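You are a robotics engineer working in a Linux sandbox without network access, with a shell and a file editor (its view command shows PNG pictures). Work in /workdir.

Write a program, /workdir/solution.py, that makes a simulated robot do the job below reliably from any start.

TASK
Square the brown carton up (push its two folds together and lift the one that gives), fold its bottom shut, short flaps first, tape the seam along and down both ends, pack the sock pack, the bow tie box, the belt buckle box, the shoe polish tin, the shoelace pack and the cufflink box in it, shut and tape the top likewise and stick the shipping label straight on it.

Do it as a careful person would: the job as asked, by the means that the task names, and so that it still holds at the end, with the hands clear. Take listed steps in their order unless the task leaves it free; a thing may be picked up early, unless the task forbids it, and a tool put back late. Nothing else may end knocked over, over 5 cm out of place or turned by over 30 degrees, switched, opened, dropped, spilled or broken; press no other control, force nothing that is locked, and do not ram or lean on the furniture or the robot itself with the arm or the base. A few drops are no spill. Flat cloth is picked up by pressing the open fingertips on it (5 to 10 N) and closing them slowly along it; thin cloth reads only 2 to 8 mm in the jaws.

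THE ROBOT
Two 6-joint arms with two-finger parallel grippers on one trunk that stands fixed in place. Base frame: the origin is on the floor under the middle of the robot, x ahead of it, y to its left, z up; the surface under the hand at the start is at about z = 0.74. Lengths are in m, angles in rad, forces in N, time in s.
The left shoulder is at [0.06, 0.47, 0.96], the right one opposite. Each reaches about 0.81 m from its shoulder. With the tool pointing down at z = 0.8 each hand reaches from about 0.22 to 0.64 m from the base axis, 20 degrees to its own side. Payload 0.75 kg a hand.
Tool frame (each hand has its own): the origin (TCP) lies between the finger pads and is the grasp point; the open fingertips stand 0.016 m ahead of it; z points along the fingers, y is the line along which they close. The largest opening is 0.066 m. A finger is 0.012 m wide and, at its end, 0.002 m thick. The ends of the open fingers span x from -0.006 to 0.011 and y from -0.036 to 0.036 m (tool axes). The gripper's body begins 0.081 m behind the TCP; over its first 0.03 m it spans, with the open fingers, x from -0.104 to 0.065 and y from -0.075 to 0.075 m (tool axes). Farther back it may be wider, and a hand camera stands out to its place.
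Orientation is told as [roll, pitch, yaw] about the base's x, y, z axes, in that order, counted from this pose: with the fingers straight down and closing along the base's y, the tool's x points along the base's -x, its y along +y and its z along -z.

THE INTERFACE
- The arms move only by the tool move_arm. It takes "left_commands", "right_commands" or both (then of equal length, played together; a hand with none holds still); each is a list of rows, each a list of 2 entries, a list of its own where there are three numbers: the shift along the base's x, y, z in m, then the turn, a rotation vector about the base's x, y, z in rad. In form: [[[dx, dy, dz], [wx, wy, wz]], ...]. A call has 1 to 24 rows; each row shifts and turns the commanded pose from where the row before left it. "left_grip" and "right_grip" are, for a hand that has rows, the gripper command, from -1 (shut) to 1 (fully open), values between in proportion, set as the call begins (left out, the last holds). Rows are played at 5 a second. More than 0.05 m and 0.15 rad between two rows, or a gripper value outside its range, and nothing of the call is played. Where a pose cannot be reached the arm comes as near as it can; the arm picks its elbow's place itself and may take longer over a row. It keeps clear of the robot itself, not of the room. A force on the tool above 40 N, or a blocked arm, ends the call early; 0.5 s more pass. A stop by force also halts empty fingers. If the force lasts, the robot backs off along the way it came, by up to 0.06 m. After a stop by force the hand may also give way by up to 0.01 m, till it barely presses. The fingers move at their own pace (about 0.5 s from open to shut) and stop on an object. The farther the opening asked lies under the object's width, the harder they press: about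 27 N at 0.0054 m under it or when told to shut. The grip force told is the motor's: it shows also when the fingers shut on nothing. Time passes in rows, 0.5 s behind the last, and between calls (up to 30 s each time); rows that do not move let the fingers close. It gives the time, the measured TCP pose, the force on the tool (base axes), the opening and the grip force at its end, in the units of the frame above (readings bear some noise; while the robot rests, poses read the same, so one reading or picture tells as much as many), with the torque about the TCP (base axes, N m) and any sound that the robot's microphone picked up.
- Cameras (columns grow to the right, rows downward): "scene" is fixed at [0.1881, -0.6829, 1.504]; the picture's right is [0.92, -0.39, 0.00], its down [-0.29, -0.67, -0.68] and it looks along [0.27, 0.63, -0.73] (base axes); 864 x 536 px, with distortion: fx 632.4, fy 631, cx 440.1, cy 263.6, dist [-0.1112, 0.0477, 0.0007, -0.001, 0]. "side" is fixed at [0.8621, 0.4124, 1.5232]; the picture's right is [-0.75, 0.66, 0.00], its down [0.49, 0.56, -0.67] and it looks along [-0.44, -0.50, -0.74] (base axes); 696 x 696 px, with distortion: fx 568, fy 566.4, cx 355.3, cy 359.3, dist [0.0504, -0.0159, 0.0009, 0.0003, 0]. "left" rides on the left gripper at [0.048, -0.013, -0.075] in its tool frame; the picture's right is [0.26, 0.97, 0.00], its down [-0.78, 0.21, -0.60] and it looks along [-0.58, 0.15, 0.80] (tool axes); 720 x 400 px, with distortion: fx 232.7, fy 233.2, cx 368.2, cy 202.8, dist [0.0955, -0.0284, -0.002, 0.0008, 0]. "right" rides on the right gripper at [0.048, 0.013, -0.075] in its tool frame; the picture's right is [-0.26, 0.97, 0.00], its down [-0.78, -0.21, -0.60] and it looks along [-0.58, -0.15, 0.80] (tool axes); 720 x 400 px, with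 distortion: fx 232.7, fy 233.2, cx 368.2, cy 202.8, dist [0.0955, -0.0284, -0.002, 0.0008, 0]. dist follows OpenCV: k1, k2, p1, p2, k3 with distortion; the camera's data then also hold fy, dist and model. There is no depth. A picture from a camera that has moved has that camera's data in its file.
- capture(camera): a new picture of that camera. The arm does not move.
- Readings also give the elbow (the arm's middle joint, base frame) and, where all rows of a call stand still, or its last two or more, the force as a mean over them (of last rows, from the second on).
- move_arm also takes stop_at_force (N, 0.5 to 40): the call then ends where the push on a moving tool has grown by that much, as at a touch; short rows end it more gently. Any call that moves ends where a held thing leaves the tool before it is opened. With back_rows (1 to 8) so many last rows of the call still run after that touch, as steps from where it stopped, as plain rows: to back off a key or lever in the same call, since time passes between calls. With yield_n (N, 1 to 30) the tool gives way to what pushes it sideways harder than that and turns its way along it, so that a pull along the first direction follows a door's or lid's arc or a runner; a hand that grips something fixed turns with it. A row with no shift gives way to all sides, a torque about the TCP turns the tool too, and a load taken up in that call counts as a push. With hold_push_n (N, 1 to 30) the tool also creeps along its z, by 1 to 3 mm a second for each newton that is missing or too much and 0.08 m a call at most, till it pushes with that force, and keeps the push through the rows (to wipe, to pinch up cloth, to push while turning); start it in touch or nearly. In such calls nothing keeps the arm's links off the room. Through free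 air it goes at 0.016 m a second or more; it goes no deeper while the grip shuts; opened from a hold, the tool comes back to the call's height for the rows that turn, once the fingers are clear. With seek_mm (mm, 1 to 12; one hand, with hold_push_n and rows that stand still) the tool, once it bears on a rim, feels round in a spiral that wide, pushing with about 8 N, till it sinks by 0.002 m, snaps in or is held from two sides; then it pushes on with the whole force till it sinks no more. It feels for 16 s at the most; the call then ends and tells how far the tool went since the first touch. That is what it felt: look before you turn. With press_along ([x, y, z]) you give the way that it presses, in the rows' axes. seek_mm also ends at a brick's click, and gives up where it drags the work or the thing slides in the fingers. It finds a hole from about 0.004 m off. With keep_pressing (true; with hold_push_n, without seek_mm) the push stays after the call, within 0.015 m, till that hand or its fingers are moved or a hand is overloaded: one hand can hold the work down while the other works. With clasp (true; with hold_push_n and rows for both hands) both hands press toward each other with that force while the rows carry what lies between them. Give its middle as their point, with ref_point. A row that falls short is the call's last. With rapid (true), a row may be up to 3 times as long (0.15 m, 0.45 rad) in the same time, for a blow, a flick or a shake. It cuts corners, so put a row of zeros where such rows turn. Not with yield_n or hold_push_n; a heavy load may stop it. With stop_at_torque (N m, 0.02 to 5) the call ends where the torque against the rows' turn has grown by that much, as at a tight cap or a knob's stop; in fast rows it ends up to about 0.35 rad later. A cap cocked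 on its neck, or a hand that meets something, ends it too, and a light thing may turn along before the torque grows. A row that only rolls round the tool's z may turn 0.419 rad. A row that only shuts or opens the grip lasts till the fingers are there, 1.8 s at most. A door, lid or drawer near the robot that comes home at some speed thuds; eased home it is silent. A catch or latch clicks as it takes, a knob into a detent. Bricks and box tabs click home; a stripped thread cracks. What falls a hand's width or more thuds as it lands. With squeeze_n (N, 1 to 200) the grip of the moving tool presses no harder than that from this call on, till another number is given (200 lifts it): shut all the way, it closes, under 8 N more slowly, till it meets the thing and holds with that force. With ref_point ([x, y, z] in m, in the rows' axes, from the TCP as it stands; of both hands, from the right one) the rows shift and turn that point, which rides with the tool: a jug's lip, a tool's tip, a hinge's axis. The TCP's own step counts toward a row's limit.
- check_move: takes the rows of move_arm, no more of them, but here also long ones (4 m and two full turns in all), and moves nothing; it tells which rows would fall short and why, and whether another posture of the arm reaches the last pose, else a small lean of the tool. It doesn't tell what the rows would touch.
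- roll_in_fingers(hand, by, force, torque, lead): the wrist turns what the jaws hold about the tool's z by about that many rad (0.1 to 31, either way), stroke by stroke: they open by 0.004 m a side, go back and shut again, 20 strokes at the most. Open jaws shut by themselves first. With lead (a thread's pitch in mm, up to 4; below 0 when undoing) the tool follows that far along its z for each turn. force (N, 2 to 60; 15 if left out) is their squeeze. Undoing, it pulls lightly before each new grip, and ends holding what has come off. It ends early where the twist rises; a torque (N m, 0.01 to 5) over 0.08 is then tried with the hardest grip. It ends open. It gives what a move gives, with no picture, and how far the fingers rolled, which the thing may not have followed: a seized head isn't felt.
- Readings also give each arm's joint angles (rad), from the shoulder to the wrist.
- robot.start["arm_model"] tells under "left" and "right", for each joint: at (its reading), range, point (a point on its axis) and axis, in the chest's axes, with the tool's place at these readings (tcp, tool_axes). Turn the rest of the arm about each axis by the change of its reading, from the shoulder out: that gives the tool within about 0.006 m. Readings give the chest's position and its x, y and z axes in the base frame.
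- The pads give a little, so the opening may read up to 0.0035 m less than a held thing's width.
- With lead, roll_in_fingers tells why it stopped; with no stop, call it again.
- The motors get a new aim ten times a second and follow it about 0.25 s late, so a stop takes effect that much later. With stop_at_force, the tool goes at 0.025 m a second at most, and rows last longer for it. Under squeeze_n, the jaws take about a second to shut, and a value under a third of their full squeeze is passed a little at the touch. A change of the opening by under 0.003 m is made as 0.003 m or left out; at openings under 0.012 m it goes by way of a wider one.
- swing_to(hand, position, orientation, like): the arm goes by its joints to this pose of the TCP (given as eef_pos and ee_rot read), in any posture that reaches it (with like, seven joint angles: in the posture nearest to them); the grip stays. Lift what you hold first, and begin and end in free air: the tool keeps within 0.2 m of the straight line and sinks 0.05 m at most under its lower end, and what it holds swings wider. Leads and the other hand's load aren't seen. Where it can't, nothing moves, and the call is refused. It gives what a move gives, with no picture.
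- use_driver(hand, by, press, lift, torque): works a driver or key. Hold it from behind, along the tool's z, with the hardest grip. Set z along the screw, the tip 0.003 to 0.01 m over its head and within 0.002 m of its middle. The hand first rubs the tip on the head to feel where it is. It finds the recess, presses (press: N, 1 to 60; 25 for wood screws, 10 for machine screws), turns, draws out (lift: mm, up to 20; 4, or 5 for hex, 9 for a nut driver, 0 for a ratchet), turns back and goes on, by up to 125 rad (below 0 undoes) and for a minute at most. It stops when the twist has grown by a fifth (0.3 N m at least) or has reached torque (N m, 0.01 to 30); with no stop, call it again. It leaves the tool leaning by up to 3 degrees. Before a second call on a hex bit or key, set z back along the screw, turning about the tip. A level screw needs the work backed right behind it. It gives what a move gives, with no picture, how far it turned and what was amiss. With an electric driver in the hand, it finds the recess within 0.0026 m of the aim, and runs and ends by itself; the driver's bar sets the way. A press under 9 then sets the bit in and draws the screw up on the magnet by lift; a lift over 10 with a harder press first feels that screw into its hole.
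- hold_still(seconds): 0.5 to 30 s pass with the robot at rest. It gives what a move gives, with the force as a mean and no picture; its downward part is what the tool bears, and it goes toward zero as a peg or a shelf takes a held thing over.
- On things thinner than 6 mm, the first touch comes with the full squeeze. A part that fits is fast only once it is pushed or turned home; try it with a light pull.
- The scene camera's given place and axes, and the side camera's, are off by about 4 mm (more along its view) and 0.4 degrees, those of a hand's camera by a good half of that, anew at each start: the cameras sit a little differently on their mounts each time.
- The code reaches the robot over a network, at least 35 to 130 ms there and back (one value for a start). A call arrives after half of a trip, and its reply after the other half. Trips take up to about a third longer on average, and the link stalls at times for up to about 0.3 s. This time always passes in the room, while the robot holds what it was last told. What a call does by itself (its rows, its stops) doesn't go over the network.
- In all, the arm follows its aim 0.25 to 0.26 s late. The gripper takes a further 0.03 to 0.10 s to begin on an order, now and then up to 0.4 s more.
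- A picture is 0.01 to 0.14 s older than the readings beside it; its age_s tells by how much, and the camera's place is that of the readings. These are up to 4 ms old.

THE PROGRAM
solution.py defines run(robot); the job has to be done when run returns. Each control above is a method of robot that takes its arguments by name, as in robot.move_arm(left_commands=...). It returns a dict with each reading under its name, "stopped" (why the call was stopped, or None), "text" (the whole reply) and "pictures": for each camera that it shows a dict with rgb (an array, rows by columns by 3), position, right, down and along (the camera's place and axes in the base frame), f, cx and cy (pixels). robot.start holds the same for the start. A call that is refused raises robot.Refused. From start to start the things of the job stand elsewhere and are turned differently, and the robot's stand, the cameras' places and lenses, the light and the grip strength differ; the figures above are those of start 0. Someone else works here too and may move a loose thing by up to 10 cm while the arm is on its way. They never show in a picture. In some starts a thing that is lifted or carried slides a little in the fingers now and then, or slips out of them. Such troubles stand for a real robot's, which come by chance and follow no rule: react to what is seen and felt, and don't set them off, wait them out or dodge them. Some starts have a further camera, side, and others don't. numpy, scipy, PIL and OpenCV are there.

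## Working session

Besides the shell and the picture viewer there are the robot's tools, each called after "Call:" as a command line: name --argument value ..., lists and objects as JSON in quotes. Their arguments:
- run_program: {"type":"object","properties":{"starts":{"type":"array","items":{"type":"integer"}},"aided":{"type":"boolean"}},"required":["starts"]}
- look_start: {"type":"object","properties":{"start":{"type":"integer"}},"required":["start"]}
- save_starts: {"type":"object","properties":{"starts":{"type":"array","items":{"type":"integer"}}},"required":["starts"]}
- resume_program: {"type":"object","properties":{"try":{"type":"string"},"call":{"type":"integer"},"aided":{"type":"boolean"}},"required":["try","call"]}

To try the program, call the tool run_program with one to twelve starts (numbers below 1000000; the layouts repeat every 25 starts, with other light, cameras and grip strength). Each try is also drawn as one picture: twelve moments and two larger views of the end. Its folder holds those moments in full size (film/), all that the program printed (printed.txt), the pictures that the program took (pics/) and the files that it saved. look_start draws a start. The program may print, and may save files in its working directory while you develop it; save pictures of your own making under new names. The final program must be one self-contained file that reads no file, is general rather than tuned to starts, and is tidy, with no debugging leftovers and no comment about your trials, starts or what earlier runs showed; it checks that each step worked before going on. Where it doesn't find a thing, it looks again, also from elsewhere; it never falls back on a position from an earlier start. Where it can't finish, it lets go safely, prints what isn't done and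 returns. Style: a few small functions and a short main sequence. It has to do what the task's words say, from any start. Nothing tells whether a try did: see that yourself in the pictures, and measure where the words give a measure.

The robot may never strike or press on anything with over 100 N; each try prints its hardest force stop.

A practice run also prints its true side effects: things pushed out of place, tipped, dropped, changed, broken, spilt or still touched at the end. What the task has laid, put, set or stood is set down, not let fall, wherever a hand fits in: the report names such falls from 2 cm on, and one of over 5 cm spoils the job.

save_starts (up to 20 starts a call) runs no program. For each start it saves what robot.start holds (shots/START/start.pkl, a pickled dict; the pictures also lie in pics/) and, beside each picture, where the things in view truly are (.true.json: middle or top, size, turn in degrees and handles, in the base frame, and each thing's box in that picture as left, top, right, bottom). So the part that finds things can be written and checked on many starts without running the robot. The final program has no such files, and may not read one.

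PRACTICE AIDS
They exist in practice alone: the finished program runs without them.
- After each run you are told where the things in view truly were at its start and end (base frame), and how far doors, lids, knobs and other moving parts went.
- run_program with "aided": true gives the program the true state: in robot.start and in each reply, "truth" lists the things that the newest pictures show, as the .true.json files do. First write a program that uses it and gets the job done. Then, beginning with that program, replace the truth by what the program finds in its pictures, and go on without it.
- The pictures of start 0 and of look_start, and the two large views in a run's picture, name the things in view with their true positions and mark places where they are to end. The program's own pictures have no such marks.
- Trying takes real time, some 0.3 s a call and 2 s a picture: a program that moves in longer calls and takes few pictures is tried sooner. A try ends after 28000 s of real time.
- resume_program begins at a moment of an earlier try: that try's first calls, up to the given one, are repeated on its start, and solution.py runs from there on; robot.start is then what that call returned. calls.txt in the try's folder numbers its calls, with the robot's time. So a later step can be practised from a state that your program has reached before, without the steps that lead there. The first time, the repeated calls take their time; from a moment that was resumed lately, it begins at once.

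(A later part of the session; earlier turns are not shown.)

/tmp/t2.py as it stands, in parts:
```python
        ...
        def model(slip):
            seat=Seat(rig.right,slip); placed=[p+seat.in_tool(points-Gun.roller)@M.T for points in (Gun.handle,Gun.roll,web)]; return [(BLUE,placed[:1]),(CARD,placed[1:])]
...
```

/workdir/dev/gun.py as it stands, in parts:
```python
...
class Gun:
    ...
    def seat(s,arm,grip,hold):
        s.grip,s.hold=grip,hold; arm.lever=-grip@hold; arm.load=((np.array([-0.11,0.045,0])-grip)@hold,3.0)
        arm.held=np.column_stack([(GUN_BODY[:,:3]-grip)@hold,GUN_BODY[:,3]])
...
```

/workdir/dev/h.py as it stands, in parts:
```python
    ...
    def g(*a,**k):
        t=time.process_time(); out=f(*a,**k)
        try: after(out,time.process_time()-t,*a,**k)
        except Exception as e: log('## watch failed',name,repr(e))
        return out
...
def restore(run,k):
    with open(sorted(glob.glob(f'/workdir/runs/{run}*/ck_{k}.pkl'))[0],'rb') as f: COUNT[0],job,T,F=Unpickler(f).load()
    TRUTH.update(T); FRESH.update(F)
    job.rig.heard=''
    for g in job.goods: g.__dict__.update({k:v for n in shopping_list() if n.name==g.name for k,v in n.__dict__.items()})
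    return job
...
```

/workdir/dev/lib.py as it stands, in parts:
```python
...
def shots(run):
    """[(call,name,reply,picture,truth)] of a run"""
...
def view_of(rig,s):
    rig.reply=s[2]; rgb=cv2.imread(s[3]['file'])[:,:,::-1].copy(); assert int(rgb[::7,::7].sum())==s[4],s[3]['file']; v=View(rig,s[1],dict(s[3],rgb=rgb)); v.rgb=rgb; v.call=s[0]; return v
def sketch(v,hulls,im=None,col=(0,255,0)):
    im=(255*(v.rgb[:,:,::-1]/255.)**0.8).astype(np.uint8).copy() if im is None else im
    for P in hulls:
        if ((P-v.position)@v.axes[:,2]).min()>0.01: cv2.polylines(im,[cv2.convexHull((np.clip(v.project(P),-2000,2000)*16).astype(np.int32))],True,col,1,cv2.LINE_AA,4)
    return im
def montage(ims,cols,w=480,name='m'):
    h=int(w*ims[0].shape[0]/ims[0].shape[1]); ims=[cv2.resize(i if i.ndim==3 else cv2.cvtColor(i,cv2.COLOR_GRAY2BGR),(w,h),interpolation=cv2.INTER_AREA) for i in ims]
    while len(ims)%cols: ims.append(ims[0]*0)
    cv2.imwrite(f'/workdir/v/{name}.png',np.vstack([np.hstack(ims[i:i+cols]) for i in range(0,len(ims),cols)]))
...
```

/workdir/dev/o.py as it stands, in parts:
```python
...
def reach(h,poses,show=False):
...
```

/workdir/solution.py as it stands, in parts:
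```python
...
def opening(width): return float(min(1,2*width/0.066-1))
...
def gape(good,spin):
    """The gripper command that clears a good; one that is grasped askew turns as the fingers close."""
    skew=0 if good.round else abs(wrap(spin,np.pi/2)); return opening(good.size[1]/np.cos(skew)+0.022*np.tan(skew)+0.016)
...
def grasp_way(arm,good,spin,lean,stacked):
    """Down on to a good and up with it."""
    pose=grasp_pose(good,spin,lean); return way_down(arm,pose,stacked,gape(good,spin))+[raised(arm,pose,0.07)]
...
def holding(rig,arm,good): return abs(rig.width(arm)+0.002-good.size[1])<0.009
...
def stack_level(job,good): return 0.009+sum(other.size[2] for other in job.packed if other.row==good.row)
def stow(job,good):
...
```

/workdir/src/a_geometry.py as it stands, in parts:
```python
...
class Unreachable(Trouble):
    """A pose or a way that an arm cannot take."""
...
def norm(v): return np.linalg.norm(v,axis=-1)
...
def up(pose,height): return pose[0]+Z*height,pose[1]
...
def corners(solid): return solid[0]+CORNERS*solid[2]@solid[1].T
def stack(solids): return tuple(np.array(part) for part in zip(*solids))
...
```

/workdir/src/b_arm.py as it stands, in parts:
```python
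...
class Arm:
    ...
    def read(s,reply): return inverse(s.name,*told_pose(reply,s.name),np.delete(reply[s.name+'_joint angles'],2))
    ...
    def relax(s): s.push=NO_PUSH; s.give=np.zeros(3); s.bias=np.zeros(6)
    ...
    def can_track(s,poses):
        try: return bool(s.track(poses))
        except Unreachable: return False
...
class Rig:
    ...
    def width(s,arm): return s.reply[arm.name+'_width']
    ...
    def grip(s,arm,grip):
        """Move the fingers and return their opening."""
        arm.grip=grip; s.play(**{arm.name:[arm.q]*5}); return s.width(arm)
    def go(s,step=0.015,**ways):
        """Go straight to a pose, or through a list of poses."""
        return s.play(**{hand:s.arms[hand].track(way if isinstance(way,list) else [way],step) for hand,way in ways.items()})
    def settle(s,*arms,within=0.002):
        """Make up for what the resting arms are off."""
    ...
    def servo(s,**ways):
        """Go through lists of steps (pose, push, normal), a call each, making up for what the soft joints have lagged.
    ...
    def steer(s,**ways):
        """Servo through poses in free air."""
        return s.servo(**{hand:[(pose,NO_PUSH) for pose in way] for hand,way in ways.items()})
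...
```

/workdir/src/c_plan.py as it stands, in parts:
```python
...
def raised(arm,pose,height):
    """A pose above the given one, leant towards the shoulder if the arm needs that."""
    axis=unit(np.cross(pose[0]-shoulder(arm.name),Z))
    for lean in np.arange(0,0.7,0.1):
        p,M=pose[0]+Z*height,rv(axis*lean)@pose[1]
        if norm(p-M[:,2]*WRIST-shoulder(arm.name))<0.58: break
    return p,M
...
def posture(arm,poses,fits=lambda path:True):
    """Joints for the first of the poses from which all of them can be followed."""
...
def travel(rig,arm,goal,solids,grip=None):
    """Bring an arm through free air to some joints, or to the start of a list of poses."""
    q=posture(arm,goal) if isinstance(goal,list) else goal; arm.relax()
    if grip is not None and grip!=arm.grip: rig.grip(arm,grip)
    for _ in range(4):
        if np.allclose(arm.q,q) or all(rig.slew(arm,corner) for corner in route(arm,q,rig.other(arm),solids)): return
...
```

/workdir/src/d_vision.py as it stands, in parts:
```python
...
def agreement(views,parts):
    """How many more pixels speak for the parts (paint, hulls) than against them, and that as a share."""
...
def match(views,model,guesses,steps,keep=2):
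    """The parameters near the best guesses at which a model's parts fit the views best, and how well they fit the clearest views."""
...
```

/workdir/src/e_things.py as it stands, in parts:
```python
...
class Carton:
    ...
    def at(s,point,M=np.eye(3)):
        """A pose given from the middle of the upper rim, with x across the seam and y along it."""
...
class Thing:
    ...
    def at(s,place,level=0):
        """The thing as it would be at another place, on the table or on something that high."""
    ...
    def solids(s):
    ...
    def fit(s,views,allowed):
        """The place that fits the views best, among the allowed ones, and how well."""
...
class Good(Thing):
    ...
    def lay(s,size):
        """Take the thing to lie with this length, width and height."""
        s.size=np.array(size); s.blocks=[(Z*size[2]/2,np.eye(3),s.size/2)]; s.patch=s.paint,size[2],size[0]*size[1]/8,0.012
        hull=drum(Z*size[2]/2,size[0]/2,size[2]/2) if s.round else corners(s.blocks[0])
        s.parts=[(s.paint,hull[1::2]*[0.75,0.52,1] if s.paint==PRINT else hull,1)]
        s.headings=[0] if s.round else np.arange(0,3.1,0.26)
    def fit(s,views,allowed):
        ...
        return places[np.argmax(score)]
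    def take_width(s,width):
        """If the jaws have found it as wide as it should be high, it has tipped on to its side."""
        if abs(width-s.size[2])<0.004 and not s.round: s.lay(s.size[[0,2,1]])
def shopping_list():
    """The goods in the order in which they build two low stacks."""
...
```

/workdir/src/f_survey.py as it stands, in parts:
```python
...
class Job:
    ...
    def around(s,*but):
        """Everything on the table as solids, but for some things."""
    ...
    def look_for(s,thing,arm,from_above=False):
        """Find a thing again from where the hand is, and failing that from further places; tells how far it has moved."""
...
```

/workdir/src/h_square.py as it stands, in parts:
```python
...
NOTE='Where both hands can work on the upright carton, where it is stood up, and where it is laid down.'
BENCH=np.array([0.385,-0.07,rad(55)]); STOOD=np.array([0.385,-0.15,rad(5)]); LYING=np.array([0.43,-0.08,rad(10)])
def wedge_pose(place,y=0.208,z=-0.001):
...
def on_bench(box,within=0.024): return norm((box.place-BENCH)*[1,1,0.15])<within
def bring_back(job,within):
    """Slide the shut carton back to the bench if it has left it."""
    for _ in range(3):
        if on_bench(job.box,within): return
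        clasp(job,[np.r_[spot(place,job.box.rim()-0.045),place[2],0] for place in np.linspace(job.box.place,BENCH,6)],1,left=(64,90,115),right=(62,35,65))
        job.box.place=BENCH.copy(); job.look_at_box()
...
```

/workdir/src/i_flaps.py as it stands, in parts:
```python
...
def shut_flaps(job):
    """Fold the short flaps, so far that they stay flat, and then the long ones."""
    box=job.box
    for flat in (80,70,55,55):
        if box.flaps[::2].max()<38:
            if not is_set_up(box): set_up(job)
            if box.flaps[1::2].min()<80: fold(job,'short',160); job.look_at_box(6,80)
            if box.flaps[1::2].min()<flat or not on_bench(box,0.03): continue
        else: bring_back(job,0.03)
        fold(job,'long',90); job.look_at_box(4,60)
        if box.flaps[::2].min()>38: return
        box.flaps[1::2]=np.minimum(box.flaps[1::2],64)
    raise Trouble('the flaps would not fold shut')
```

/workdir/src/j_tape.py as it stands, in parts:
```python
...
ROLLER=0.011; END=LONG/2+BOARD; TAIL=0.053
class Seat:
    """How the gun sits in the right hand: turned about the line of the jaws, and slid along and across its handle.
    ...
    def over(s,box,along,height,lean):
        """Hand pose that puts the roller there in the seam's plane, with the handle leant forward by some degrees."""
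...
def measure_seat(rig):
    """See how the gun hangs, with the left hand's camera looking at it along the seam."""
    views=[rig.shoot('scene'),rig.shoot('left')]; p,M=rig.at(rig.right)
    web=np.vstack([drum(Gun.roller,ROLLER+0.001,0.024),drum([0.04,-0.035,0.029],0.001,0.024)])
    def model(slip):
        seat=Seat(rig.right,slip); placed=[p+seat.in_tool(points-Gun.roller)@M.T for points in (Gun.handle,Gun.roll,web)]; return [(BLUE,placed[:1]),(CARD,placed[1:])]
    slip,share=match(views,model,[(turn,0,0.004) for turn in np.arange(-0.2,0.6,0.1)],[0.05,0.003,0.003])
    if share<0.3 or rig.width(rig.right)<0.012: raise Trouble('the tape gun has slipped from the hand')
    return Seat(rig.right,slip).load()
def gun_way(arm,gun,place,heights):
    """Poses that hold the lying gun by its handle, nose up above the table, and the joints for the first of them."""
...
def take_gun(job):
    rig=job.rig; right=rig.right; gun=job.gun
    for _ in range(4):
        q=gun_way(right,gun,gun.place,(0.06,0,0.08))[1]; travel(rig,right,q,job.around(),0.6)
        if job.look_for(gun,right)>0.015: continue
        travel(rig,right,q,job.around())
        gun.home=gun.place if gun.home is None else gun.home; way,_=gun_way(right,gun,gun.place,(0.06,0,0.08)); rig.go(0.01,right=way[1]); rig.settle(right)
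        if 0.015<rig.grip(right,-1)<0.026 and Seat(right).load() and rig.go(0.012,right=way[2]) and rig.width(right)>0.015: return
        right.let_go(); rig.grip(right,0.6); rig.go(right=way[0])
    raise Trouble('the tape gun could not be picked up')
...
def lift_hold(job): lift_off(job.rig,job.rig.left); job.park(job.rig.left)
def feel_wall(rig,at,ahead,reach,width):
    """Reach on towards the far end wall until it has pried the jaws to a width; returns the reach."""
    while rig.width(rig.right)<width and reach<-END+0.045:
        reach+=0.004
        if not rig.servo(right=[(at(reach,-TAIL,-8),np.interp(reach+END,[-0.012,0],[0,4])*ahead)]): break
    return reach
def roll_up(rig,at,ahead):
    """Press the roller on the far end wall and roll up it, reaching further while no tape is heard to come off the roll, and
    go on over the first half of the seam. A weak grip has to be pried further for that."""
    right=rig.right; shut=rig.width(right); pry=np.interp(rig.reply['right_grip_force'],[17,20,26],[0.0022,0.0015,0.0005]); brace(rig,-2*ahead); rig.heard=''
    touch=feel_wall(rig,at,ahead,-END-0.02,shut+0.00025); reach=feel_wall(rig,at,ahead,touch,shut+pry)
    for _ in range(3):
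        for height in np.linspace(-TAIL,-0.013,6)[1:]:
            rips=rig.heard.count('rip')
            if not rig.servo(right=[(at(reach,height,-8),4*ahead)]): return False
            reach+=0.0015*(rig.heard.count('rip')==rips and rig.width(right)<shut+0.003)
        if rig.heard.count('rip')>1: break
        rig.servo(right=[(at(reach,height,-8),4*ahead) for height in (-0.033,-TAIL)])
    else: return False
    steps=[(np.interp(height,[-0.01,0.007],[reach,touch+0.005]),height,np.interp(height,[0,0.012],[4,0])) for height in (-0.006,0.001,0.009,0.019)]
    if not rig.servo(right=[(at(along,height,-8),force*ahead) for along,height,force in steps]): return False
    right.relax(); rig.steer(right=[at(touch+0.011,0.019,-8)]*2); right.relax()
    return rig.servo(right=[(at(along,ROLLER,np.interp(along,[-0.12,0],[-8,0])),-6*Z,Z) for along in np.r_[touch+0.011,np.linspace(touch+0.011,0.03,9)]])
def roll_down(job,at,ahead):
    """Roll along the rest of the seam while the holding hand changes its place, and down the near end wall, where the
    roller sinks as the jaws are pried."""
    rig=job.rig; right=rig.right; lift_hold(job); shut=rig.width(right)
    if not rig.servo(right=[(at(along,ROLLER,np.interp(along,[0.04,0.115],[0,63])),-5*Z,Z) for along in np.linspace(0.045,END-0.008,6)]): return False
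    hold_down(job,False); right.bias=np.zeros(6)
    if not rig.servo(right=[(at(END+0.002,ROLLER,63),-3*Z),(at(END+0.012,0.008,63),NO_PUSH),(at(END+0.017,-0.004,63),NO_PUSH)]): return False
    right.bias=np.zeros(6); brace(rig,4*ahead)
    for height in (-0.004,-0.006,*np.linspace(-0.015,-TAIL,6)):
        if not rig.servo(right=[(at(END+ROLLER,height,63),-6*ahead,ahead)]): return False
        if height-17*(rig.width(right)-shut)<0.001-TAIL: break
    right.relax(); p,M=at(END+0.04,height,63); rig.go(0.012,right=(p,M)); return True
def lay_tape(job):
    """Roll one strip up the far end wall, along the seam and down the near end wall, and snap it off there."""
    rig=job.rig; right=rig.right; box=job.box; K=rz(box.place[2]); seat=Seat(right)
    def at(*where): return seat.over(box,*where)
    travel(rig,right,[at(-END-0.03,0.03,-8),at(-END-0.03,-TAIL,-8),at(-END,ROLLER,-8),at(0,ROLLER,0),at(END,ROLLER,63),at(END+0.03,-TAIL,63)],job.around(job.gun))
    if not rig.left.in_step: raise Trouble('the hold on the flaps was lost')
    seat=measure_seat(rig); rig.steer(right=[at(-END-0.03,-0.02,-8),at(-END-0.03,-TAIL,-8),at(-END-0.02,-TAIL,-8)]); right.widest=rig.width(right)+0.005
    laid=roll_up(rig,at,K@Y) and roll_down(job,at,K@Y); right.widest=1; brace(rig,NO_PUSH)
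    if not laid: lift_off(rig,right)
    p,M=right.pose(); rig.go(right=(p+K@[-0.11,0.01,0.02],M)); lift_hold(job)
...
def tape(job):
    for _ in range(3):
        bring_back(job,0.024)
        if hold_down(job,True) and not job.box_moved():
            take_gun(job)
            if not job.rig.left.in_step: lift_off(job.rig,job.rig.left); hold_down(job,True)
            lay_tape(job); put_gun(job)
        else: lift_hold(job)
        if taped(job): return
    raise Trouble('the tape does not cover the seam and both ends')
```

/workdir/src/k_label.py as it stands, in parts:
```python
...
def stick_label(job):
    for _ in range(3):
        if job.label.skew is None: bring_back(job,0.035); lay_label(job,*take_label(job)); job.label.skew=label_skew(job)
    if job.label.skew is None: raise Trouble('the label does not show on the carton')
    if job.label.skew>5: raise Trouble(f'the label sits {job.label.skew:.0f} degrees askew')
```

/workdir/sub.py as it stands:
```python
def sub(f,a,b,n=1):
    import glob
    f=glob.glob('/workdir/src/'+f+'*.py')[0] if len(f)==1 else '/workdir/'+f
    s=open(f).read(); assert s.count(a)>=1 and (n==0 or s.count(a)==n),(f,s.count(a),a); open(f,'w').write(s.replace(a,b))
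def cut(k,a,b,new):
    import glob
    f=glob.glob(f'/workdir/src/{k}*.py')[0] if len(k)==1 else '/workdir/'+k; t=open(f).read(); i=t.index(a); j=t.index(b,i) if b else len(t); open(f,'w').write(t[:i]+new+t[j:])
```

```bash
cd /workdir && cat src/g_goods.py; grep '^##' runs/085_start98/log.txt | cut -c1-220 | sed -n '/STEP 9/,/TROUBLE 855/p'
```

```text
SECTION='Handling the goods'
LEAN=rad(24); LEANS=rad([24,12,36,48])
def opening(width): return float(min(1,2*width/0.066-1))
def back_off(pose,far): return pose[0]-pose[1][:,2]*far,pose[1]
def grasp(good,foot,K,lean):
    """Hand pose that holds a good by its upper half; foot is the middle of its underside, K its axes."""
    M=K@ry(-lean)@DOWN; return foot+K@Z*(good.size[2]-0.007)-M@[0.001,0,0.009],M
def grasp_pose(good,spin,lean): foot,K=good.frame(); return grasp(good,foot,K@rz(spin),lean)
def gape(good,spin):
    """The gripper command that clears a good; one that is grasped askew turns as the fingers close."""
    skew=0 if good.round else abs(wrap(spin,np.pi/2)); return opening(good.size[1]/np.cos(skew)+0.022*np.tan(skew)+0.016)
def grasp_room(arm,good,spin,lean,stacked): return room_for(arm,grasp_pose(good,spin,lean),stacked,gape(good,spin))
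def grasps(arm,good,leans,stacked):
    """Room, spin and lean of the grasps of a good, the roomiest first."""
    spins=np.arange(0,6.28,np.pi/6 if good.round else np.pi/2 if good.size[0]<0.055 else np.pi); most=(0.06-good.size[1])*20
    return sorted([(grasp_room(arm,good,spin+skew,lean,stacked)-0.005*abs(lean-LEAN)-0.006*abs(skew),spin+skew,lean)
                   for lean in leans for spin in spins for skew in np.array([0,-0.5,0.5,-1,1])*most],reverse=True)
def best_room(arm,good,leans,stacked): return grasps(arm,good,leans,stacked)[0][0]
def slide(rig,arm,start,goal,solids):
    """Press the shut fingertips on the top of something and draw it along; tells whether the arm could do that."""
    stacked=stack(solids); choices=[]
    for lean,roll in rad([(10,80),(20,80),(30,80),(38,80),(30,45),(40,45)]):
        for M in [rz(heading)@ry(-lean)@DOWN@rz(side*roll) for heading in np.arange(0,6.28,np.pi/8) for side in (1,-1)]:
            ends=[poke(point,Z,M) for point in (start,goal)]; choices.append((min(room_for(arm,pose,stacked,-1) for pose in ends)-0.012*abs(lean-0.45),ends))
    for room,(first,last) in sorted(choices,key=lambda choice:-choice[0]):
        if room<-0.006: break
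        try: q=posture(arm,[raised(arm,first,0.05),first,last,raised(arm,last,0.05)])
        except Unreachable: continue
        travel(rig,arm,q,solids,-1); rig.steer(**{arm.name:[up(first,0.02),up(first,0.006)]}); points=np.linspace(first[0],last[0],2+int(norm(goal-start)/0.025))
        rig.servo(**{arm.name:[((point,first[1]),2*(k>1)*unit(goal-start)-5*Z,Z) for k,point in enumerate([points[0],*points,points[-1]])]})
        arm.relax(); rig.go(**{arm.name:[up(last,0.01),raised(arm,last,0.05)]})
        return True
    return False
def free_up(job,arm,good,leans):
    """Slide a good the shortest free way to where it can be grasped; tells whether there is one."""
    solids=job.around(good); stacked=stack(solids); top=good.top(); ways=[rz(heading)@X for heading in np.arange(0,6.28,np.pi/8)]
    for far in np.arange(0.015,0.25,0.015):
        ways=[way for way in ways if 0.04<(top+way*far)[0]-job.edge<0.4 and footing(good.at(good.place+way*far).solids()[0],solids)>0.004]
        for room,*way in sorted([(best_room(arm,good.at(good.place+way*far),leans,stacked),*way) for way in ways],reverse=True):
            if room<0.004: break
            for hand in job.rig.arms.values():
                if slide(job.rig,hand,top,top+np.array(way)*far,solids): good.place=good.place+np.array(way)*far; job.park(job.rig.right); return True
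    return False
def way_down(arm,pose,stacked,grip):
    """From where the hand's camera sees what lies at a grasp down to it: along the fingers, or else more steeply."""
    starts=[back_off(pose,0.09),raised(arm,back_off(pose,0.045),0.045),raised(arm,pose,0.09)]
    return [max(starts,key=lambda start:min(room_for(arm,start,stacked,grip),0.006)),raised(arm,pose,0.03),pose]
def grasp_way(arm,good,spin,lean,stacked):
    """Down on to a good and up with it."""
    pose=grasp_pose(good,spin,lean); return way_down(arm,pose,stacked,gape(good,spin))+[raised(arm,pose,0.07)]
def roomy_posture(arm,way,stacked,grip):
    """The first joints for a way along which the arm keeps off the solids and its wrist off its stops, or None."""
    def fits(path): return np.abs(path[:,[3,5]]).max()<2.85 and min(gaps(body(arm,q,grip),stacked).min() for q in path)>-0.004
    with contextlib.suppress(Unreachable): return posture(arm,way,fits)
def plan_grasp(job,arm,good,leans):
    stacked=stack(job.around(good))
    for room,spin,lean in grasps(arm,good,leans,stacked):
        if room<-0.003: break
        q=roomy_posture(arm,grasp_way(arm,good,spin,lean,stacked),stacked,gape(good,spin))
        if q is not None: return q,spin,lean
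def holding(rig,arm,good): return abs(rig.width(arm)+0.002-good.size[1])<0.009
def take(job,arm,good,leans):
    """Pick a good up from the table; returns the lean of the grasp, or None if other things leave no room for it."""
    rig=job.rig
    for _ in range(8):
        plan=plan_grasp(job,arm,good,leans)
        if not plan:
            if arm is rig.right or not (free_up(job,arm,good,leans) or pass_over(job,good,leans)): return None
            job.look_for(good,arm); continue
        q,spin,lean=plan; heading=good.place[2]; wide=gape(good,spin); travel(rig,arm,q,job.around(),wide); moved=job.look_for(good,arm)
        turned=0 if good.round else wrap(good.place[2]-heading,np.pi/2 if good.size[0]<0.055 else np.pi); spin+=heading+turned-good.place[2]
        way=grasp_way(arm,good,spin,lean,stack(job.around(good)))
        if moved>0.012 or abs(turned)>0.2: continue
        travel(rig,arm,q,job.around())
        if not arm.can_track(way[1:]): continue
        rig.steer(**{arm.name:way[1:3]}); rig.settle(arm); rig.grip(arm,opening(good.size[1]+0.004)); rig.grip(arm,-1); arm.relax()
        if holding(rig,arm,good) and rig.go(**{arm.name:way[3]}) and holding(rig,arm,good):
            arm.held=np.array([[*ry(lean)@[x*(good.size[0]/2-0.015),0,good.size[2]/2-0.007]+Z*0.009,0.026] for x in (-1,0,1)]); job.carried=arm,good,way; return lean
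        good.take_width(rig.width(arm)+0.002); rig.grip(arm,wide); rig.go(**{arm.name:way[0]}); job.look_for(good,arm)
    raise Trouble(f'the {good.name} could not be picked up')
def set_down(job,arm,good,way):
    """Bring the held good down a way, let it go and come back; tells whether it was held to the end."""
    rig=job.rig; travel(rig,arm,way,job.around(good))
    if holding(rig,arm,good): rig.steer(**{arm.name:way[1:]})
    held=holding(rig,arm,good)
    if held and rig.at(arm)[0][2]>way[-1][0][2]+0.02: raise Trouble(f'the {good.name} does not come down')
    arm.let_go(); job.carried=None; arm.relax(); rig.grip(arm,opening(good.size[1]+0.014))
    rig.go(0.02,**{arm.name:[pose for pose in way[::-1] if pose[0][2]>arm.pose()[0][2]+0.005] or way[0]}); return held
def put_back(job):
    """Set the carried good down where it was taken from."""
    arm,good,way=job.carried; set_down(job,arm,good,way[:3])
def area(place,low,high): middle,_,half=block([*low,0],[*high,0.1]); return spot(place)+rz(place[2])@middle,rz(place[2]),half
def free_places(job,good,zone):
    """The good as it would lie at the places outside a zone where it has room and leaves room for the fingers at the others,
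    with that room; the tops of goods that are packed later count as the least roomy."""
    fingers=[area(other.place,[-0.015,-other.size[1]/2-0.012],[0.015,other.size[1]/2+0.012]) for other in job.goods if other is not good and not other.round]
    solids=job.around(good,job.box)+zone+fingers; base=shoulder('left')[:2]
    def turned(xy,level): return [good.at(np.r_[xy,np.arctan2(*(xy-base)[::-1])+turn],level) for turn in rad([0,-25,25,-50,50,-80,80])]
    grid=np.mgrid[job.edge+0.035:job.edge+0.4:0.012,-0.1:0.5:0.012].reshape(2,-1).T; grid=grid[norm(grid-base)>0.27]
    for xy in grid[gaps(np.array([[*spot(xy,0.003),good.size[1]/2+0.006] for xy in grid]),stack(solids)).min(1)>0]:
        for there in turned(xy,0):
            room=footing(there.solids()[0],solids)
            if room>0.004: yield there,room
    for other in job.goods[job.goods.index(good)+1:]:
        for there in turned(other.place[:2],other.size[2]):
            if footing(there.solids()[0],job.around(good,other,job.box)+zone)>0.004: yield there,-0.002
def when_packing(job,*but):
    """What will stand on the table while the goods are packed, as stacked solids."""
    box=Carton(BENCH,True,True); box.flaps[::2]=-19; return stack(job.around(job.box,*but)+box.boards())
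def free_place(job,arm,good,zone,lean):
    """The good at the best of those places, near by and easily grasped again, or None."""
    now=stack(job.around(good)); later=when_packing(job,good) if zone else now; zone=zone or job.box.boards()
    places=[(min(room,grasp_room(arm,there,0,lean,now),grasp_room(arm,there,0,LEAN,later))-0.02*norm(there.place[:2]-good.place[:2]),there) for there,room in free_places(job,good,zone)]
    for room,there in sorted(places,key=lambda entry:-entry[0])[:80]:
        if room>-0.014 and all(roomy_posture(arm,grasp_way(arm,there,0,*case),case[1],gape(good,0)) is not None for case in ((lean,now),(LEAN,later))): return there
def move_to(job,arm,good,there,lean):
    way=grasp_way(arm,there.at(there.place,there.level+0.001),0,lean,stack(job.around(good)))
    if set_down(job,arm,good,way[:3]): good.place,good.level=there.place,there.level
    job.look_for(good,arm); job.park(arm)
def put_aside(job,good,zone):
    """Move a good out of a zone, or at least to where it can be grasped better; tells whether there was room to pick it up."""
    arm=job.rig.left; lean=take(job,arm,good,LEANS)
    if lean is None: return False
    there=free_place(job,arm,good,zone,lean) or lean!=LEAN and free_place(job,arm,good,[],lean)
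    if not there: raise Trouble(f'there is no room to put the {good.name} aside')
    move_to(job,arm,good,there,lean); return True
def pass_over(job,good,leans):
    """Have the right hand bring a far good to where the left one can grasp it; tells whether it could."""
    left,right=job.rig.left,job.rig.right; solids=job.around(good); stacked=stack(solids); places=np.mgrid[job.edge+0.045:0.55:0.02,-0.15:0.2:0.02,0.4:1.3:0.4].reshape(3,-1).T
    if norm(good.top()-shoulder('left'))<0.66: return False
    if not plan_grasp(job,right,good,LEANS) and free_up(job,right,good,LEANS): job.look_for(good,right)
    plan=plan_grasp(job,right,good,LEANS)
    for there in map(good.at,places[np.argsort(-places[:,1])] if plan else ()):
        if footing(there.solids()[0],solids)>0.008 and grasp_room(right,there,0,plan[2],stacked)>0.003 and best_room(left,there,leans,stacked)>0.003:
            job.park(left); lean=take(job,right,good,[plan[2]])
            if lean is not None: move_to(job,right,good,there,lean)
            return lean is not None
    return False
def make_way(job,good,zone):
    """Put a neighbour of a hemmed-in good further off."""
    away=np.arctan2(*(good.place[:2]-shoulder('left')[:2])[::-1]); zone=zone+[area([*good.place[:2],away],[-0.16,-0.08],[0.07,0.08])]
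    near=sorted([other for other in job.goods if other is not good and footing(other.solids()[0],zone[-1:])<0],key=lambda other:norm(other.place[:2]-good.place[:2]))
    if not any(put_aside(job,other,zone) for other in near): raise Trouble(f'there is no room to grasp the {good.name}')
def clear(job,zone):
    """Put aside the goods that lie in a zone or where the carton is worked on, and if possible those that it would hide."""
    left=job.rig.left; zone=zone+[area(BENCH,[-0.11,-0.145],[0.11,0.145]),area(LYING,[-0.155,-0.14],[0.075,0.14])]
    later=when_packing(job,*job.goods)
    for _ in range(16):
        inside=[good for good in job.goods if footing(good.solids()[0],zone)<0]
        inside.sort(key=lambda good:-min(best_room(left,good,[LEAN],stack(job.around(good))),0.003)-0.001*good.size[0])
        if not inside: break
        if not any(put_aside(job,good,zone) for good in inside): make_way(job,inside[0],zone)
    else: raise Trouble('the goods could not be put out of the way')
    for good in job.goods:
        if good.place[1]<0.12 and best_room(left,good,[LEAN],later)<-0.002: put_aside(job,good,zone)
def stow_way(job,good):
    """The way down on to a good's stack in the middle of the carton, where the short flaps do not sweep."""
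    arm=job.rig.left; box=job.box; level=stack_level(job,good); K=rz(box.place[2]); tilted=K@ry(-good.row*good.tilt)@rz(-np.pi/2); edge=spot(box.place,level)+K@X*good.row*(0.036-good.size[1]/2)
    pose=grasp(good,edge+tilted@Y*good.row*good.size[1]/2,tilted,LEAN); top=box.rim()+FLAP+0.02-level
    return [raised(arm,pose,top),raised(arm,pose,top/2),up(pose,0.025),up(pose,0.002)]
def is_packed(job,good):
    """Whether the left hand's camera, looking down into the carton, finds the good's paint there."""
    rig=job.rig; box=job.box; inside=stack([area(box.place,[-SHORT/2,-LONG/2],[SHORT/2,LONG/2])]); level=stack_level(job,good)+good.size[2]
    for view in look(rig,rig.left,spot(box.place,level),[(0.05,0,0.25,0)],job.around()):
        if any(gaps(np.array([[*spot(xy,0.01),0]]),inside)[0,0]<0 for xy in view.blobs(good.paint,level,good.patch[2],0.012)): return True
    return False
def stack_level(job,good): return 0.009+sum(other.size[2] for other in job.packed if other.row==good.row)
def stow(job,good):
    arm=job.rig.left
    for _ in range(7):
        if take(job,arm,good,[LEAN]) is None:
            zone=[area(job.box.place,[-0.11,-0.145],[0.11,0.145])]
            if not put_aside(job,good,zone): make_way(job,good,zone)
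            continue
        travel(job.rig,arm,stow_way(job,good),job.around(good)); job.box_moved()
        if set_down(job,arm,good,stow_way(job,good)) or is_packed(job,good): return
        job.look_for(good,arm)
    raise Trouble(f'the {good.name} could not be packed')
def pack(job):
    while job.goods:
        if not is_set_up(job.box): job.look_at_box(6,40); set_up(job)
        stow(job,job.goods[0]); job.packed.append(job.goods.pop(0))
    job.look_at_box(6,60)
## STEP 9 pack the goods at call 732 1130s
## 737 bow tie box True 0.91 0.1s [0.655 0.294 2.545] ERR [ 6 -2] -0
## 745 take 0.4188790204786391 bow tie box 0s
## 750 box 51818 U 0.53 1s [ 0.383 -0.075] 54.7 c90 [-15   1 -20   2] ERR [ 3 -4  1] 0.7 | ([0.43, -0.001, 0.795], -36.0, 90) wall 90 bot . . 90 . top -20 0 -17 0
## 750 moved False
## 755 set_down True bow tie box 0s
## 760 sock pack True 0.90 0.1s [ 0.313  0.141 -0.041] ERR [ 1 -1] -1
## 767 take 0.4188790204786391 sock pack 0s
## 772 box 0 U 0.12 1s [ 0.384 -0.075] 54.6 c90 [-15   1 -20   2] ERR [ 4 -3  1] 0.6 | ([0.43, -0.001, 0.795], -36.0, 90) wall 90 bot 90 90 90 90 top -20 0 -17 0
## 772 moved 0
## 777 set_down True sock pack 0s
## 782 shoelace pack True 0.86 0.1s [ 0.424  0.141 -2.144] ERR [ 2 -2] 1
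## 793 shoelace pack True 0.82 0.1s [ 0.427  0.141 -2.128] ERR [ 3 -2] 2
## 797 shoelace pack True 0.81 0.1s [ 0.427  0.141 -2.129] ERR [ 3 -2] 2
## 805 take 0.4188790204786391 shoelace pack 1s
## 810 box 81419 U 0.55 1s [ 0.383 -0.075] 54.1 c90 [-15   1 -20   2] ERR [ 4 -3  1] 0.1 | ([0.43, -0.002, 0.795], -36.0, 90) wall 90 bot 90 90 . . top -20 0 -17 0
## 810 moved False
## 815 set_down True shoelace pack 0s
## 820 belt buckle box True 0.68 0.3s [0.444 0.226 1.654] ERR [ 4 -1] 2
## 831 belt buckle box False -0.44 0.2s [0.444 0.226 1.654] ERR [1 8] -14
## 836 belt buckle box False -0.46 0.2s [0.444 0.226 1.654] ERR [1 8] -14
## 840 belt buckle box True 0.30 0.4s [ 0.712 -0.034  3.554] ERR [ 269 -252] 5
## 840 free_up False belt buckle box 0s
## 840 free_up False belt buckle box 0s
## 840 pass_over False belt buckle box 0s
## 840 take None belt buckle box 1s
## 840 free_up False belt buckle box 0s
## 840 free_up False belt buckle box 0s
## 840 pass_over False belt buckle box 0s
## 840 take None belt buckle box 0s
## 840 put_aside False belt buckle box 0s
## TROUBLE 840 Trouble('there is no room to grasp the belt buckle box') do>pack>stow>make_way
## 855 box 149372 U 0.84 2s [ 0.384 -0.075] 54.6 c89 [-16   2 -21   2] ERR [ 5 -3  1] 0.6 | ([0.43, -0.002, 0.795], -36.0, 90) wall 90 bot 90 90 90 . top -20 0 -17 0
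## 855 free_up False belt buckle box 0s
## 855 free_up False belt buckle box 0s
## 855 pass_over False belt buckle box 0s
## 855 take None belt buckle box 0s
## 855 free_up False belt buckle box 0s
## 855 free_up False belt buckle box 0s
## 855 pass_over False belt buckle box 0s
## 855 take None belt buckle box 0s
## 855 put_aside False belt buckle box 0s
## TROUBLE 855 Trouble('there is no room to grasp the belt buckle box') do>pack>stow>make_way
```

```bash
cd /workdir && ./rows 085_start98 816 836; ./rows 085_start98 779 797 | grep -v capture; cat > /tmp/t5.py <<'E'
exec(open('/workdir/dev/lib.py').read())
job=restore('085_start98','fail'); S=shots('085_start98'); S=[s for s in S if 818<s[0]<=834 and s[1]=='left']; print([(s[0],s[1]) for s in S])
for s in S:
    print([ (t['name'],t.get('centre'),t.get('size'),t.get('yaw'),t.get('tilt')) for t in s[5] if 'buckle' in t['name'] or 'shoelace' in t['name']])
V=[view_of(job.rig,s) for s in S]; g=job.goods[0].at(np.array([0.444,0.226,1.654]))
montage([sketch(v,[corners(g.solids()[0])]) for v in V],2,720)
E
python3 /tmp/t5.py
```

```text
816 m l at [.357 -.097 .995] err [-7 0 3] w .0661 F [5.3, -1.9, -.3]
817 m l at [.51 .173 1.052] err [-6 3 0] w .0661 F [13.0, -11.9, 4.9]
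818 m l at [.448 .19 .849] err [-7 4 2] w .0661 F [.9, -1.2, 2.7]
819 capture left
820 capture scene
## 820 belt buckle box True .68 .3s [.444 .226 1.654] ERR [4 -1] 2
821 m l at [.438 .226 .797] err [-7 2 1] w .0661 F [1.0, -8.6, -5.2]
822 m l at [.441 .232 .761] err [-5 9 -4] w .0661 F [-5.1, 3.3, 2.6]
823 m l at [.441 .216 .765] err [-4 -8 -1] w .0661 F [.0, .2, -5.0]
824 m l at [.446 .222 .767] err [1 -2 1] w .0661 F [9.2, -8.3, -4.8]
825 m l at [.445 .224 .766] err [0 1 1] w .0661 F [3.9, -4.0, .5]
826 m l at [.444 .224 .766] err [-1 1 1] w .0539 F [-1.9, 1.2, .9]
827 m l at [.444 .224 .766] err [-1 1 0] w .0235 F [4.7, -4.7, 2.2]
828 m l at [.437 .228 .761] err [-8 5 -5] w .0661 F [7.8, -6.3, -2.1]
829 m l at [.449 .19 .847] err [-6 2 -1] w .0661 F [-9.6, 8.5, -.2]
830 capture left
831 capture scene
## 831 belt buckle box False -.44 .2s [.444 .226 1.654] ERR [1 8] -14
832 m l at [.462 .262 .954] err [-8 -15 -23] w .0661 F [11.0, -6.7, .0]
833 m l at [.461 .277 .977] err [-9 0 0] w .0661 F [13.1, -6.9, 1.8]
834 capture left
835 m l at [.384 .187 .977] err [-8 1 -1] w .0661 F [7.5, -9.3, .2]
836 capture left
## 836 belt buckle box False -.46 .2s [.444 .226 1.654] ERR [1 8] -14
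779 m l at [.497 .168 1.071] err [-7 3 0] w .0502 F [11.9, -8.3, 3.4]
780 m l at [.44 .176 .845] err [-6 2 1] w .0502 F [.9, -1.6, 2.3]
## 782 shoelace pack True .86 .1s [.424 .141 -2.144] ERR [2 -2] 1
783 m l at [.419 .145 .792] err [-7 2 0] w .0502 F [1.9, -.2, 2.7]
784 m l at [.422 .144 .761] err [-4 1 -1] w .0502 F [-2.1, 1.0, 5.0]
785 m l at [.422 .144 .76] err [-4 1 -1] w .0502 F [-8.2, 3.2, 6.0]
786 m l at [.422 .144 .761] err [-3 1 -1] w .0493 F [-9.3, 4.6, 7.7]
787 m l at [.425 .143 .76] err [-1 -1 -1] w .0496 F [-1.7, 6.5, 5.6]
788 m l at [.428 .141 .76] err [2 -2 -2] w .038 F [-3.8, 2.9, 5.3]
789 m l at [.429 .142 .76] err [3 -1 -1] w .0186 F [-5.4, 2.4, 5.2]
790 m l at [.428 .146 .761] err [2 2 -1] w .049 F [11.6, -6.2, .2]
791 m l at [.44 .175 .844] err [-6 1 1] w .0496 F [-1.4, -.7, -5.5]
## 793 shoelace pack True .82 .1s [.427 .141 -2.128] ERR [3 -2] 2
794 m l at [.441 .176 .847] err [-5 2 3] w .0357 F [-2.4, 1.1, -4.4]
795 m l at [.442 .176 .859] err [-6 2 1] w .0357 F [-1.4, .5, -5.2]
## 797 shoelace pack True .81 .1s [.427 .141 -2.129] ERR [3 -2] 2
[(819, 'left'), (830, 'left'), (834, 'left')]
[('belt buckle box', [0.44, 0.227, 0.752], [0.056, 0.05, 0.024], -87.0, 0), ('shoelace pack', [0.353, -0.096, 0.79], [0.075, 0.034, 0.02], 144.0, 90)]
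[('belt buckle box', [0.443, 0.218, 0.765], [0.056, 0.05, 0.024], -71.0, 90), ('shoelace pack', [0.353, -0.096, 0.79], [0.075, 0.034, 0.02], 144.0, 90)]
[('belt buckle box', [0.443, 0.218, 0.765], [0.056, 0.05, 0.024], -71.0, 90), ('shoelace pack', [0.353, -0.096, 0.79], [0.075, 0.034, 0.02], 144.0, 90)]
```

View /workdir/v/m.png

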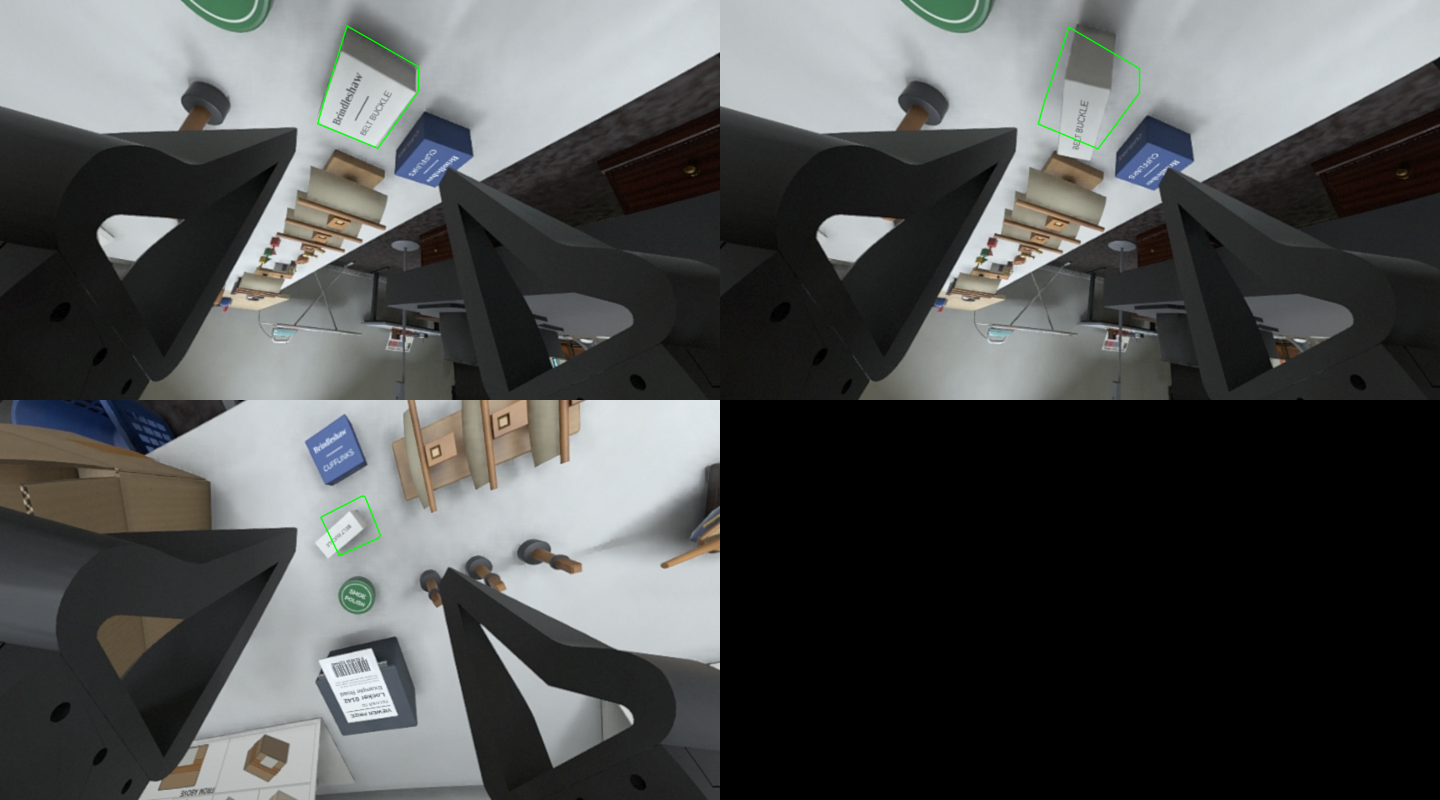

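```bash
cd /workdir && cat > /tmp/e.py <<'E'
exec(open('/workdir/sub.py').read())
sub('g','''        rig.steer(**{arm.name:way[1:3]}); rig.settle(arm); rig.grip(arm,opening(good.size[1]+0.004)); rig.grip(arm,-1); arm.relax()
        if holding''','''        for poses in (way[1:2],[up(way[2],0.014),way[2]]): rig.steer(**{arm.name:poses}); rig.settle(arm)
        rig.grip(arm,opening(good.size[1]+0.004))
        if good.has_tipped(rig.grip(arm,-1)+0.002):
            way=grasp_way(arm,good,spin,lean,stack(job.around(good))); rig.grip(arm,gape(good,0)); rig.go(**{arm.name:way[2]}); rig.grip(arm,-1)
        arm.relax()
        if holding''')
sub('g','good.take_width(rig.width(arm)+0.002); rig.grip(arm,wide)','rig.grip(arm,wide)')
sub('e','''    def take_width(s,width):
        """If the jaws have found it as wide as it should be high, it has tipped on to its side."""
        if abs(width-s.size[2])<0.004 and not s.round: s.lay(s.size[[0,2,1]])
''','''    def has_tipped(s,width):
        """Whether the jaws have found it as wide as it should be high; if so, it is taken to lie on its side from now on."""
        tipped=abs(width-s.size[2])<0.004 and not s.round
        if tipped: s.lay(s.size[[0,2,1]])
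        return tipped
''')
sub('e','hull[1::2]*[0.75,0.52,1] if s.paint==PRINT','hull[1::2]*([0.75,0.52,1] if size[1]>size[2] else [0.6,0.2,1]) if s.paint==PRINT')
sub('g','''def stow(job,good):
    arm=job.rig.left
''','''def stow(job,good):
    arm=job.rig.left
    if stack_level(job,good)+good.size[2]>TALL: good.row*=-1
''')
sub('j','''    slip,share=match(views,model,[(turn,0,0.004) for turn in np.arange(-0.2,0.6,0.1)],[0.05,0.003,0.003])
    if share<0.3 or''','''    slip,_=match(views,model,[(turn,0,0.004) for turn in np.arange(-0.2,0.6,0.1)],[0.05,0.003,0.003])
    if agreement(views[1:],model(slip))[1]<0.3 or''')
sub('j','''        q=gun_way(right,gun,gun.place,(0.06,0,0.08))[1]; travel(rig,right,q,job.around(),0.6)
        if job.look_for(gun,right)>0.015: continue
        travel(rig,right,q,job.around())
        gun.home=gun.place if gun.home is None else gun.home; way,_=gun_way(right,gun,gun.place,(0.06,0,0.08)); rig.go(0.01,right=way[1]); rig.settle(right)
''','''        travel(rig,right,gun_way(right,gun,gun.place,(0.06,0,0.08))[1],job.around(),0.6)
        if job.look_for(gun,right)>0.015: continue
        way,q=gun_way(right,gun,gun.place,(0.06,0,0.08)); travel(rig,right,q,job.around())
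        gun.home=gun.place if gun.home is None else gun.home; rig.go(0.01,right=way[1]); rig.settle(right)
''')
cut('j','def feel_wall','def roll_up','''def feel_wall(rig,at,ahead,reach,steps,width):
    """Reach on towards the far end wall, by some steps at the most, until it has pried the jaws to a width; returns the reach."""
    for _ in range(steps):
        if rig.width(rig.right)>=width: break
        reach+=0.004
        if not rig.servo(right=[(at(reach,-TAIL,-8),np.interp(reach+END,[-0.012,0],[0,4])*ahead)]): break
    return reach
''')
sub('j','touch=feel_wall(rig,at,ahead,-END-0.02,shut+0.00025); reach=feel_wall(rig,at,ahead,touch,shut+pry)','touch=feel_wall(rig,at,ahead,-END-0.02,14,shut+0.00025); reach=feel_wall(rig,at,ahead,touch,3,shut+pry)')
sub('j','''            reach+=0.0015*(rig.heard.count('rip')==rips and rig.width(right)<shut+0.003)
''','''            spare=shut+pry+0.001-rig.width(right); reach+=0.0015*(rig.heard.count('rip')==rips and spare>0)-0.003*(spare<-0.0005)
''')
sub('j','right.relax(); p,M=at(END+0.04,height,63); rig.go(0.012,right=(p,M)); return True','right.relax(); rig.go(0.012,right=raised(right,at(END+0.04,height,63),0)); return True')
sub('j','''def lay_tape(job):''','''def tape_way(seat,box):
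    """The hand's poses at the ends and the corners of a strip."""
    return [seat.over(box,*where) for where in ((-END-0.03,-0.02,-8),(-END-0.03,-TAIL,-8),(-END,0.019,-8),(0,ROLLER,0),(END+0.017,0,63),(END+ROLLER,-TAIL,63))]
def can_tape(arm,box):
    """Whether the arm reaches all along a strip, even if the gun turns in the jaws as far as it can."""
    with contextlib.suppress(Unreachable): return posture(arm,tape_way(Seat(arm,(0.33,0,0)),box)) is not None
def lay_tape(job):''')
sub('j','''[at(-END-0.03,0.03,-8),at(-END-0.03,-TAIL,-8),at(-END,ROLLER,-8),at(0,ROLLER,0),at(END,ROLLER,63),at(END+0.03,-TAIL,63)],job.around(job.gun))''','''[at(-END-0.03,0.03,-8),*tape_way(seat,box)],job.around(job.gun))''')
sub('j','''    seat=measure_seat(rig); rig.steer(''','''    seat=measure_seat(rig)
    if not right.can_track(tape_way(seat,box)): raise Unreachable('the seam is out of reach')
    rig.steer(''')
sub('j','bring_back(job,0.024)','bring_back(job,lambda box:can_tape(job.rig.right,box))')
sub('h','''def bring_back(job,within):
    """Slide the shut carton back to the bench if it has left it."""
    for _ in range(3):
        if on_bench(job.box,within): return
''','''def bring_back(job,fit=lambda box:True):
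    """Slide the carton back to the bench if it has left it or does not stand fit for a purpose."""
    for _ in range(3):
        if on_bench(job.box,0.032) and fit(job.box): return
''')
sub('h','bring_back(job,0.035)','bring_back(job)'); sub('k','bring_back(job,0.035)','bring_back(job)'); sub('i','bring_back(job,0.03)','bring_back(job)')
sub('h','BENCH=np.array([0.385,-0.07,rad(55)])','BENCH=np.array([0.383,-0.076,rad(56.5)])')
E
python3 /tmp/e.py; cat >> /tmp/t5.py <<'E'
g=job.goods[0]; g.lay(np.array([0.056,0.024,0.05])); print(g.size)
for vs in ([V[1]],[V[2]],V[1:]):
    g.place=np.array([0.444,0.226,1.654]); print(g.fit(vs,lambda xy:norm(xy-[0.444,0.226])<0.14))
E
python3 /tmp/t5.py | tail -4; ./rows 085_start90 575 584; grep '^##' runs/085_start90/log.txt | cut -c1-150 | sed -n '/STEP 9/,/STEP 10/p' | head -20
```

```text
[0.056 0.024 0.05 ]
(array([0.448, 0.218, 1.95 ]), np.float32(0.5577695))
(array([0.446, 0.214, 1.932]), np.float32(0.6325799))
(array([0.448, 0.218, 1.904]), np.float32(0.49020475))
575 m l at [.267 .062 .971] err [0 3 -1] w .0658 F [3.7, -1.2, -.3]
576 m l at [.238 .116 .862] err [-1 3 0] w .0658 F [2.2, -.9, 3.3]
577 capture left
578 capture scene
## 578 sock pack True .88 .1s [.275 .129 .395] ERR [-2 -3] -0
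579 m l at [.272 .132 .809] err [-1 4 0] w .0658 F [.0, -1.0, 3.6]
580 m l at [.273 .13 .789] err [1 2 9] w .0648 F [-6.8, 11.2, 21.4]
581 m l at [.279 .118 .788] err [6 -10 9] w .0656 F [-1.8, 1.9, 4.3]
 !! 581 ['stopped in row 1 (left hand): the force on the tool passed its limit at 40 N (the readings are from after the stop); the commanded pose is n
582 m l at [.28 .117 .791] err [1 -1 3] w .0536 F [1.4, -3.6, -6.0]
583 m l at [.28 .117 .791] err [1 -1 3] w .0 F [.5, -2.5, -3.8]
584 m l at [.28 .117 .792] err [1 -1 3] w .066 F [.1, -1.3, -3.8]
## STEP 9 pack the goods at call 550 943s
## 555 bow tie box True 0.89 0.2s [0.59  0.318 1.622] ERR [ 0 -4] -1
## 563 take 0.4188790204786391 bow tie box 0s
## 568 box 0 U 0.17 1s [ 0.381 -0.073] 54.2 c91 [-15   4 -19   0] ERR [-2 -5  1] -0.8 | ([0.432, 0.003, 0.795], -35.0, 90) wall 89 bot . . 90 . top -2
## 568 moved 0
## 573 set_down True bow tie box 0s
## 578 sock pack True 0.88 0.1s [0.275 0.129 0.395] ERR [-2 -3] -0
## 587 sock pack True 0.92 0.1s [0.341 0.098 0.402] ERR [ 0 -5] -1
## 600 slide True 0s
## 600 free_up True sock pack 1s
## 602 sock pack True 0.92 0.1s [0.338 0.113 0.456] ERR [ 1 -2] 2
## 607 sock pack True 0.89 0.1s [0.336 0.111 0.412] ERR [-1 -4] -0
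## 612 take 0.4188790204786391 sock pack 2s
## 618 box 0 U 0.19 1s [ 0.381 -0.073] 54.2 c91 [-15   4 -19   0] ERR [-3  0  1] -0.8 | ([0.433, -0.002, 0.795], -35.0, 90) wall 89 bot 90 90 90 . top
## 618 moved 0
## 623 set_down True sock pack 0s
## 628 shoelace pack True 0.95 0.1s [0.54  0.069 0.299] ERR [-5 -6] 0
## 635 take 0.4188790204786391 shoelace pack 0s
## 640 box 0 U 0.18 1s [ 0.381 -0.073] 54.2 c91 [-15   4 -19   0] ERR [-3  0  1] -0.8 | ([0.433, -0.002, 0.795], -35.0, 90) wall 89 bot 90 90 90 90 to
## 640 moved 0
```

```bash
cd /workdir && cat > /tmp/e.py <<'E'
exec(open('/workdir/sub.py').read())
cut('g','''        for poses in (way[1:2]''','''        if holding(rig,arm,good) and rig.go''','''        rig.steer(**{arm.name:way[1:2]}); rig.settle(arm); rig.steer(**{arm.name:[up(way[2],0.014),way[2]]})
        if rig.at(arm)[0][2]<way[2][0][2]+0.006:
            rig.settle(arm); rig.grip(arm,opening(good.size[1]+0.004))
            if good.has_tipped(rig.grip(arm,-1)+0.002):
                way=grasp_way(arm,good,spin,lean,stack(job.around(good))); rig.grip(arm,gape(good,0)); rig.go(**{arm.name:way[2]}); rig.grip(arm,-1)
        arm.relax()
''')
sub('g','def holding(rig,arm,good): return abs(','def holding(rig,arm,good): return arm.grip<0 and abs(')
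E
python3 /tmp/e.py; grep -h -B1 '^## [0-9]* moved' runs/085*/log.txt | grep ' box ' | awk '{print ($6<0.5?"low":"ok"), ($5)}' | sort | uniq -c; for d in runs/085*; do awk '/^## STEP/{s=$3} /^## [0-9]+ box/{sh=$6} /^## [0-9]+ moved/{if (sh<0.5) c[s]++; n[s]++; if ($4=="True") t=t" T"$2} END{for(k in c) printf "%s:%d/%d ",k,c[k],n[k]; print t}' $d/log.txt; done
```

```text
     39 low U
     35 ok L
    125 ok U
9:3/6 
9:4/6 
9:4/6 
9:7/7 
9:5/6 



9:4/6 
8:1/1 9:5/6 
8:1/1 9:1/3 
9:4/7 
```

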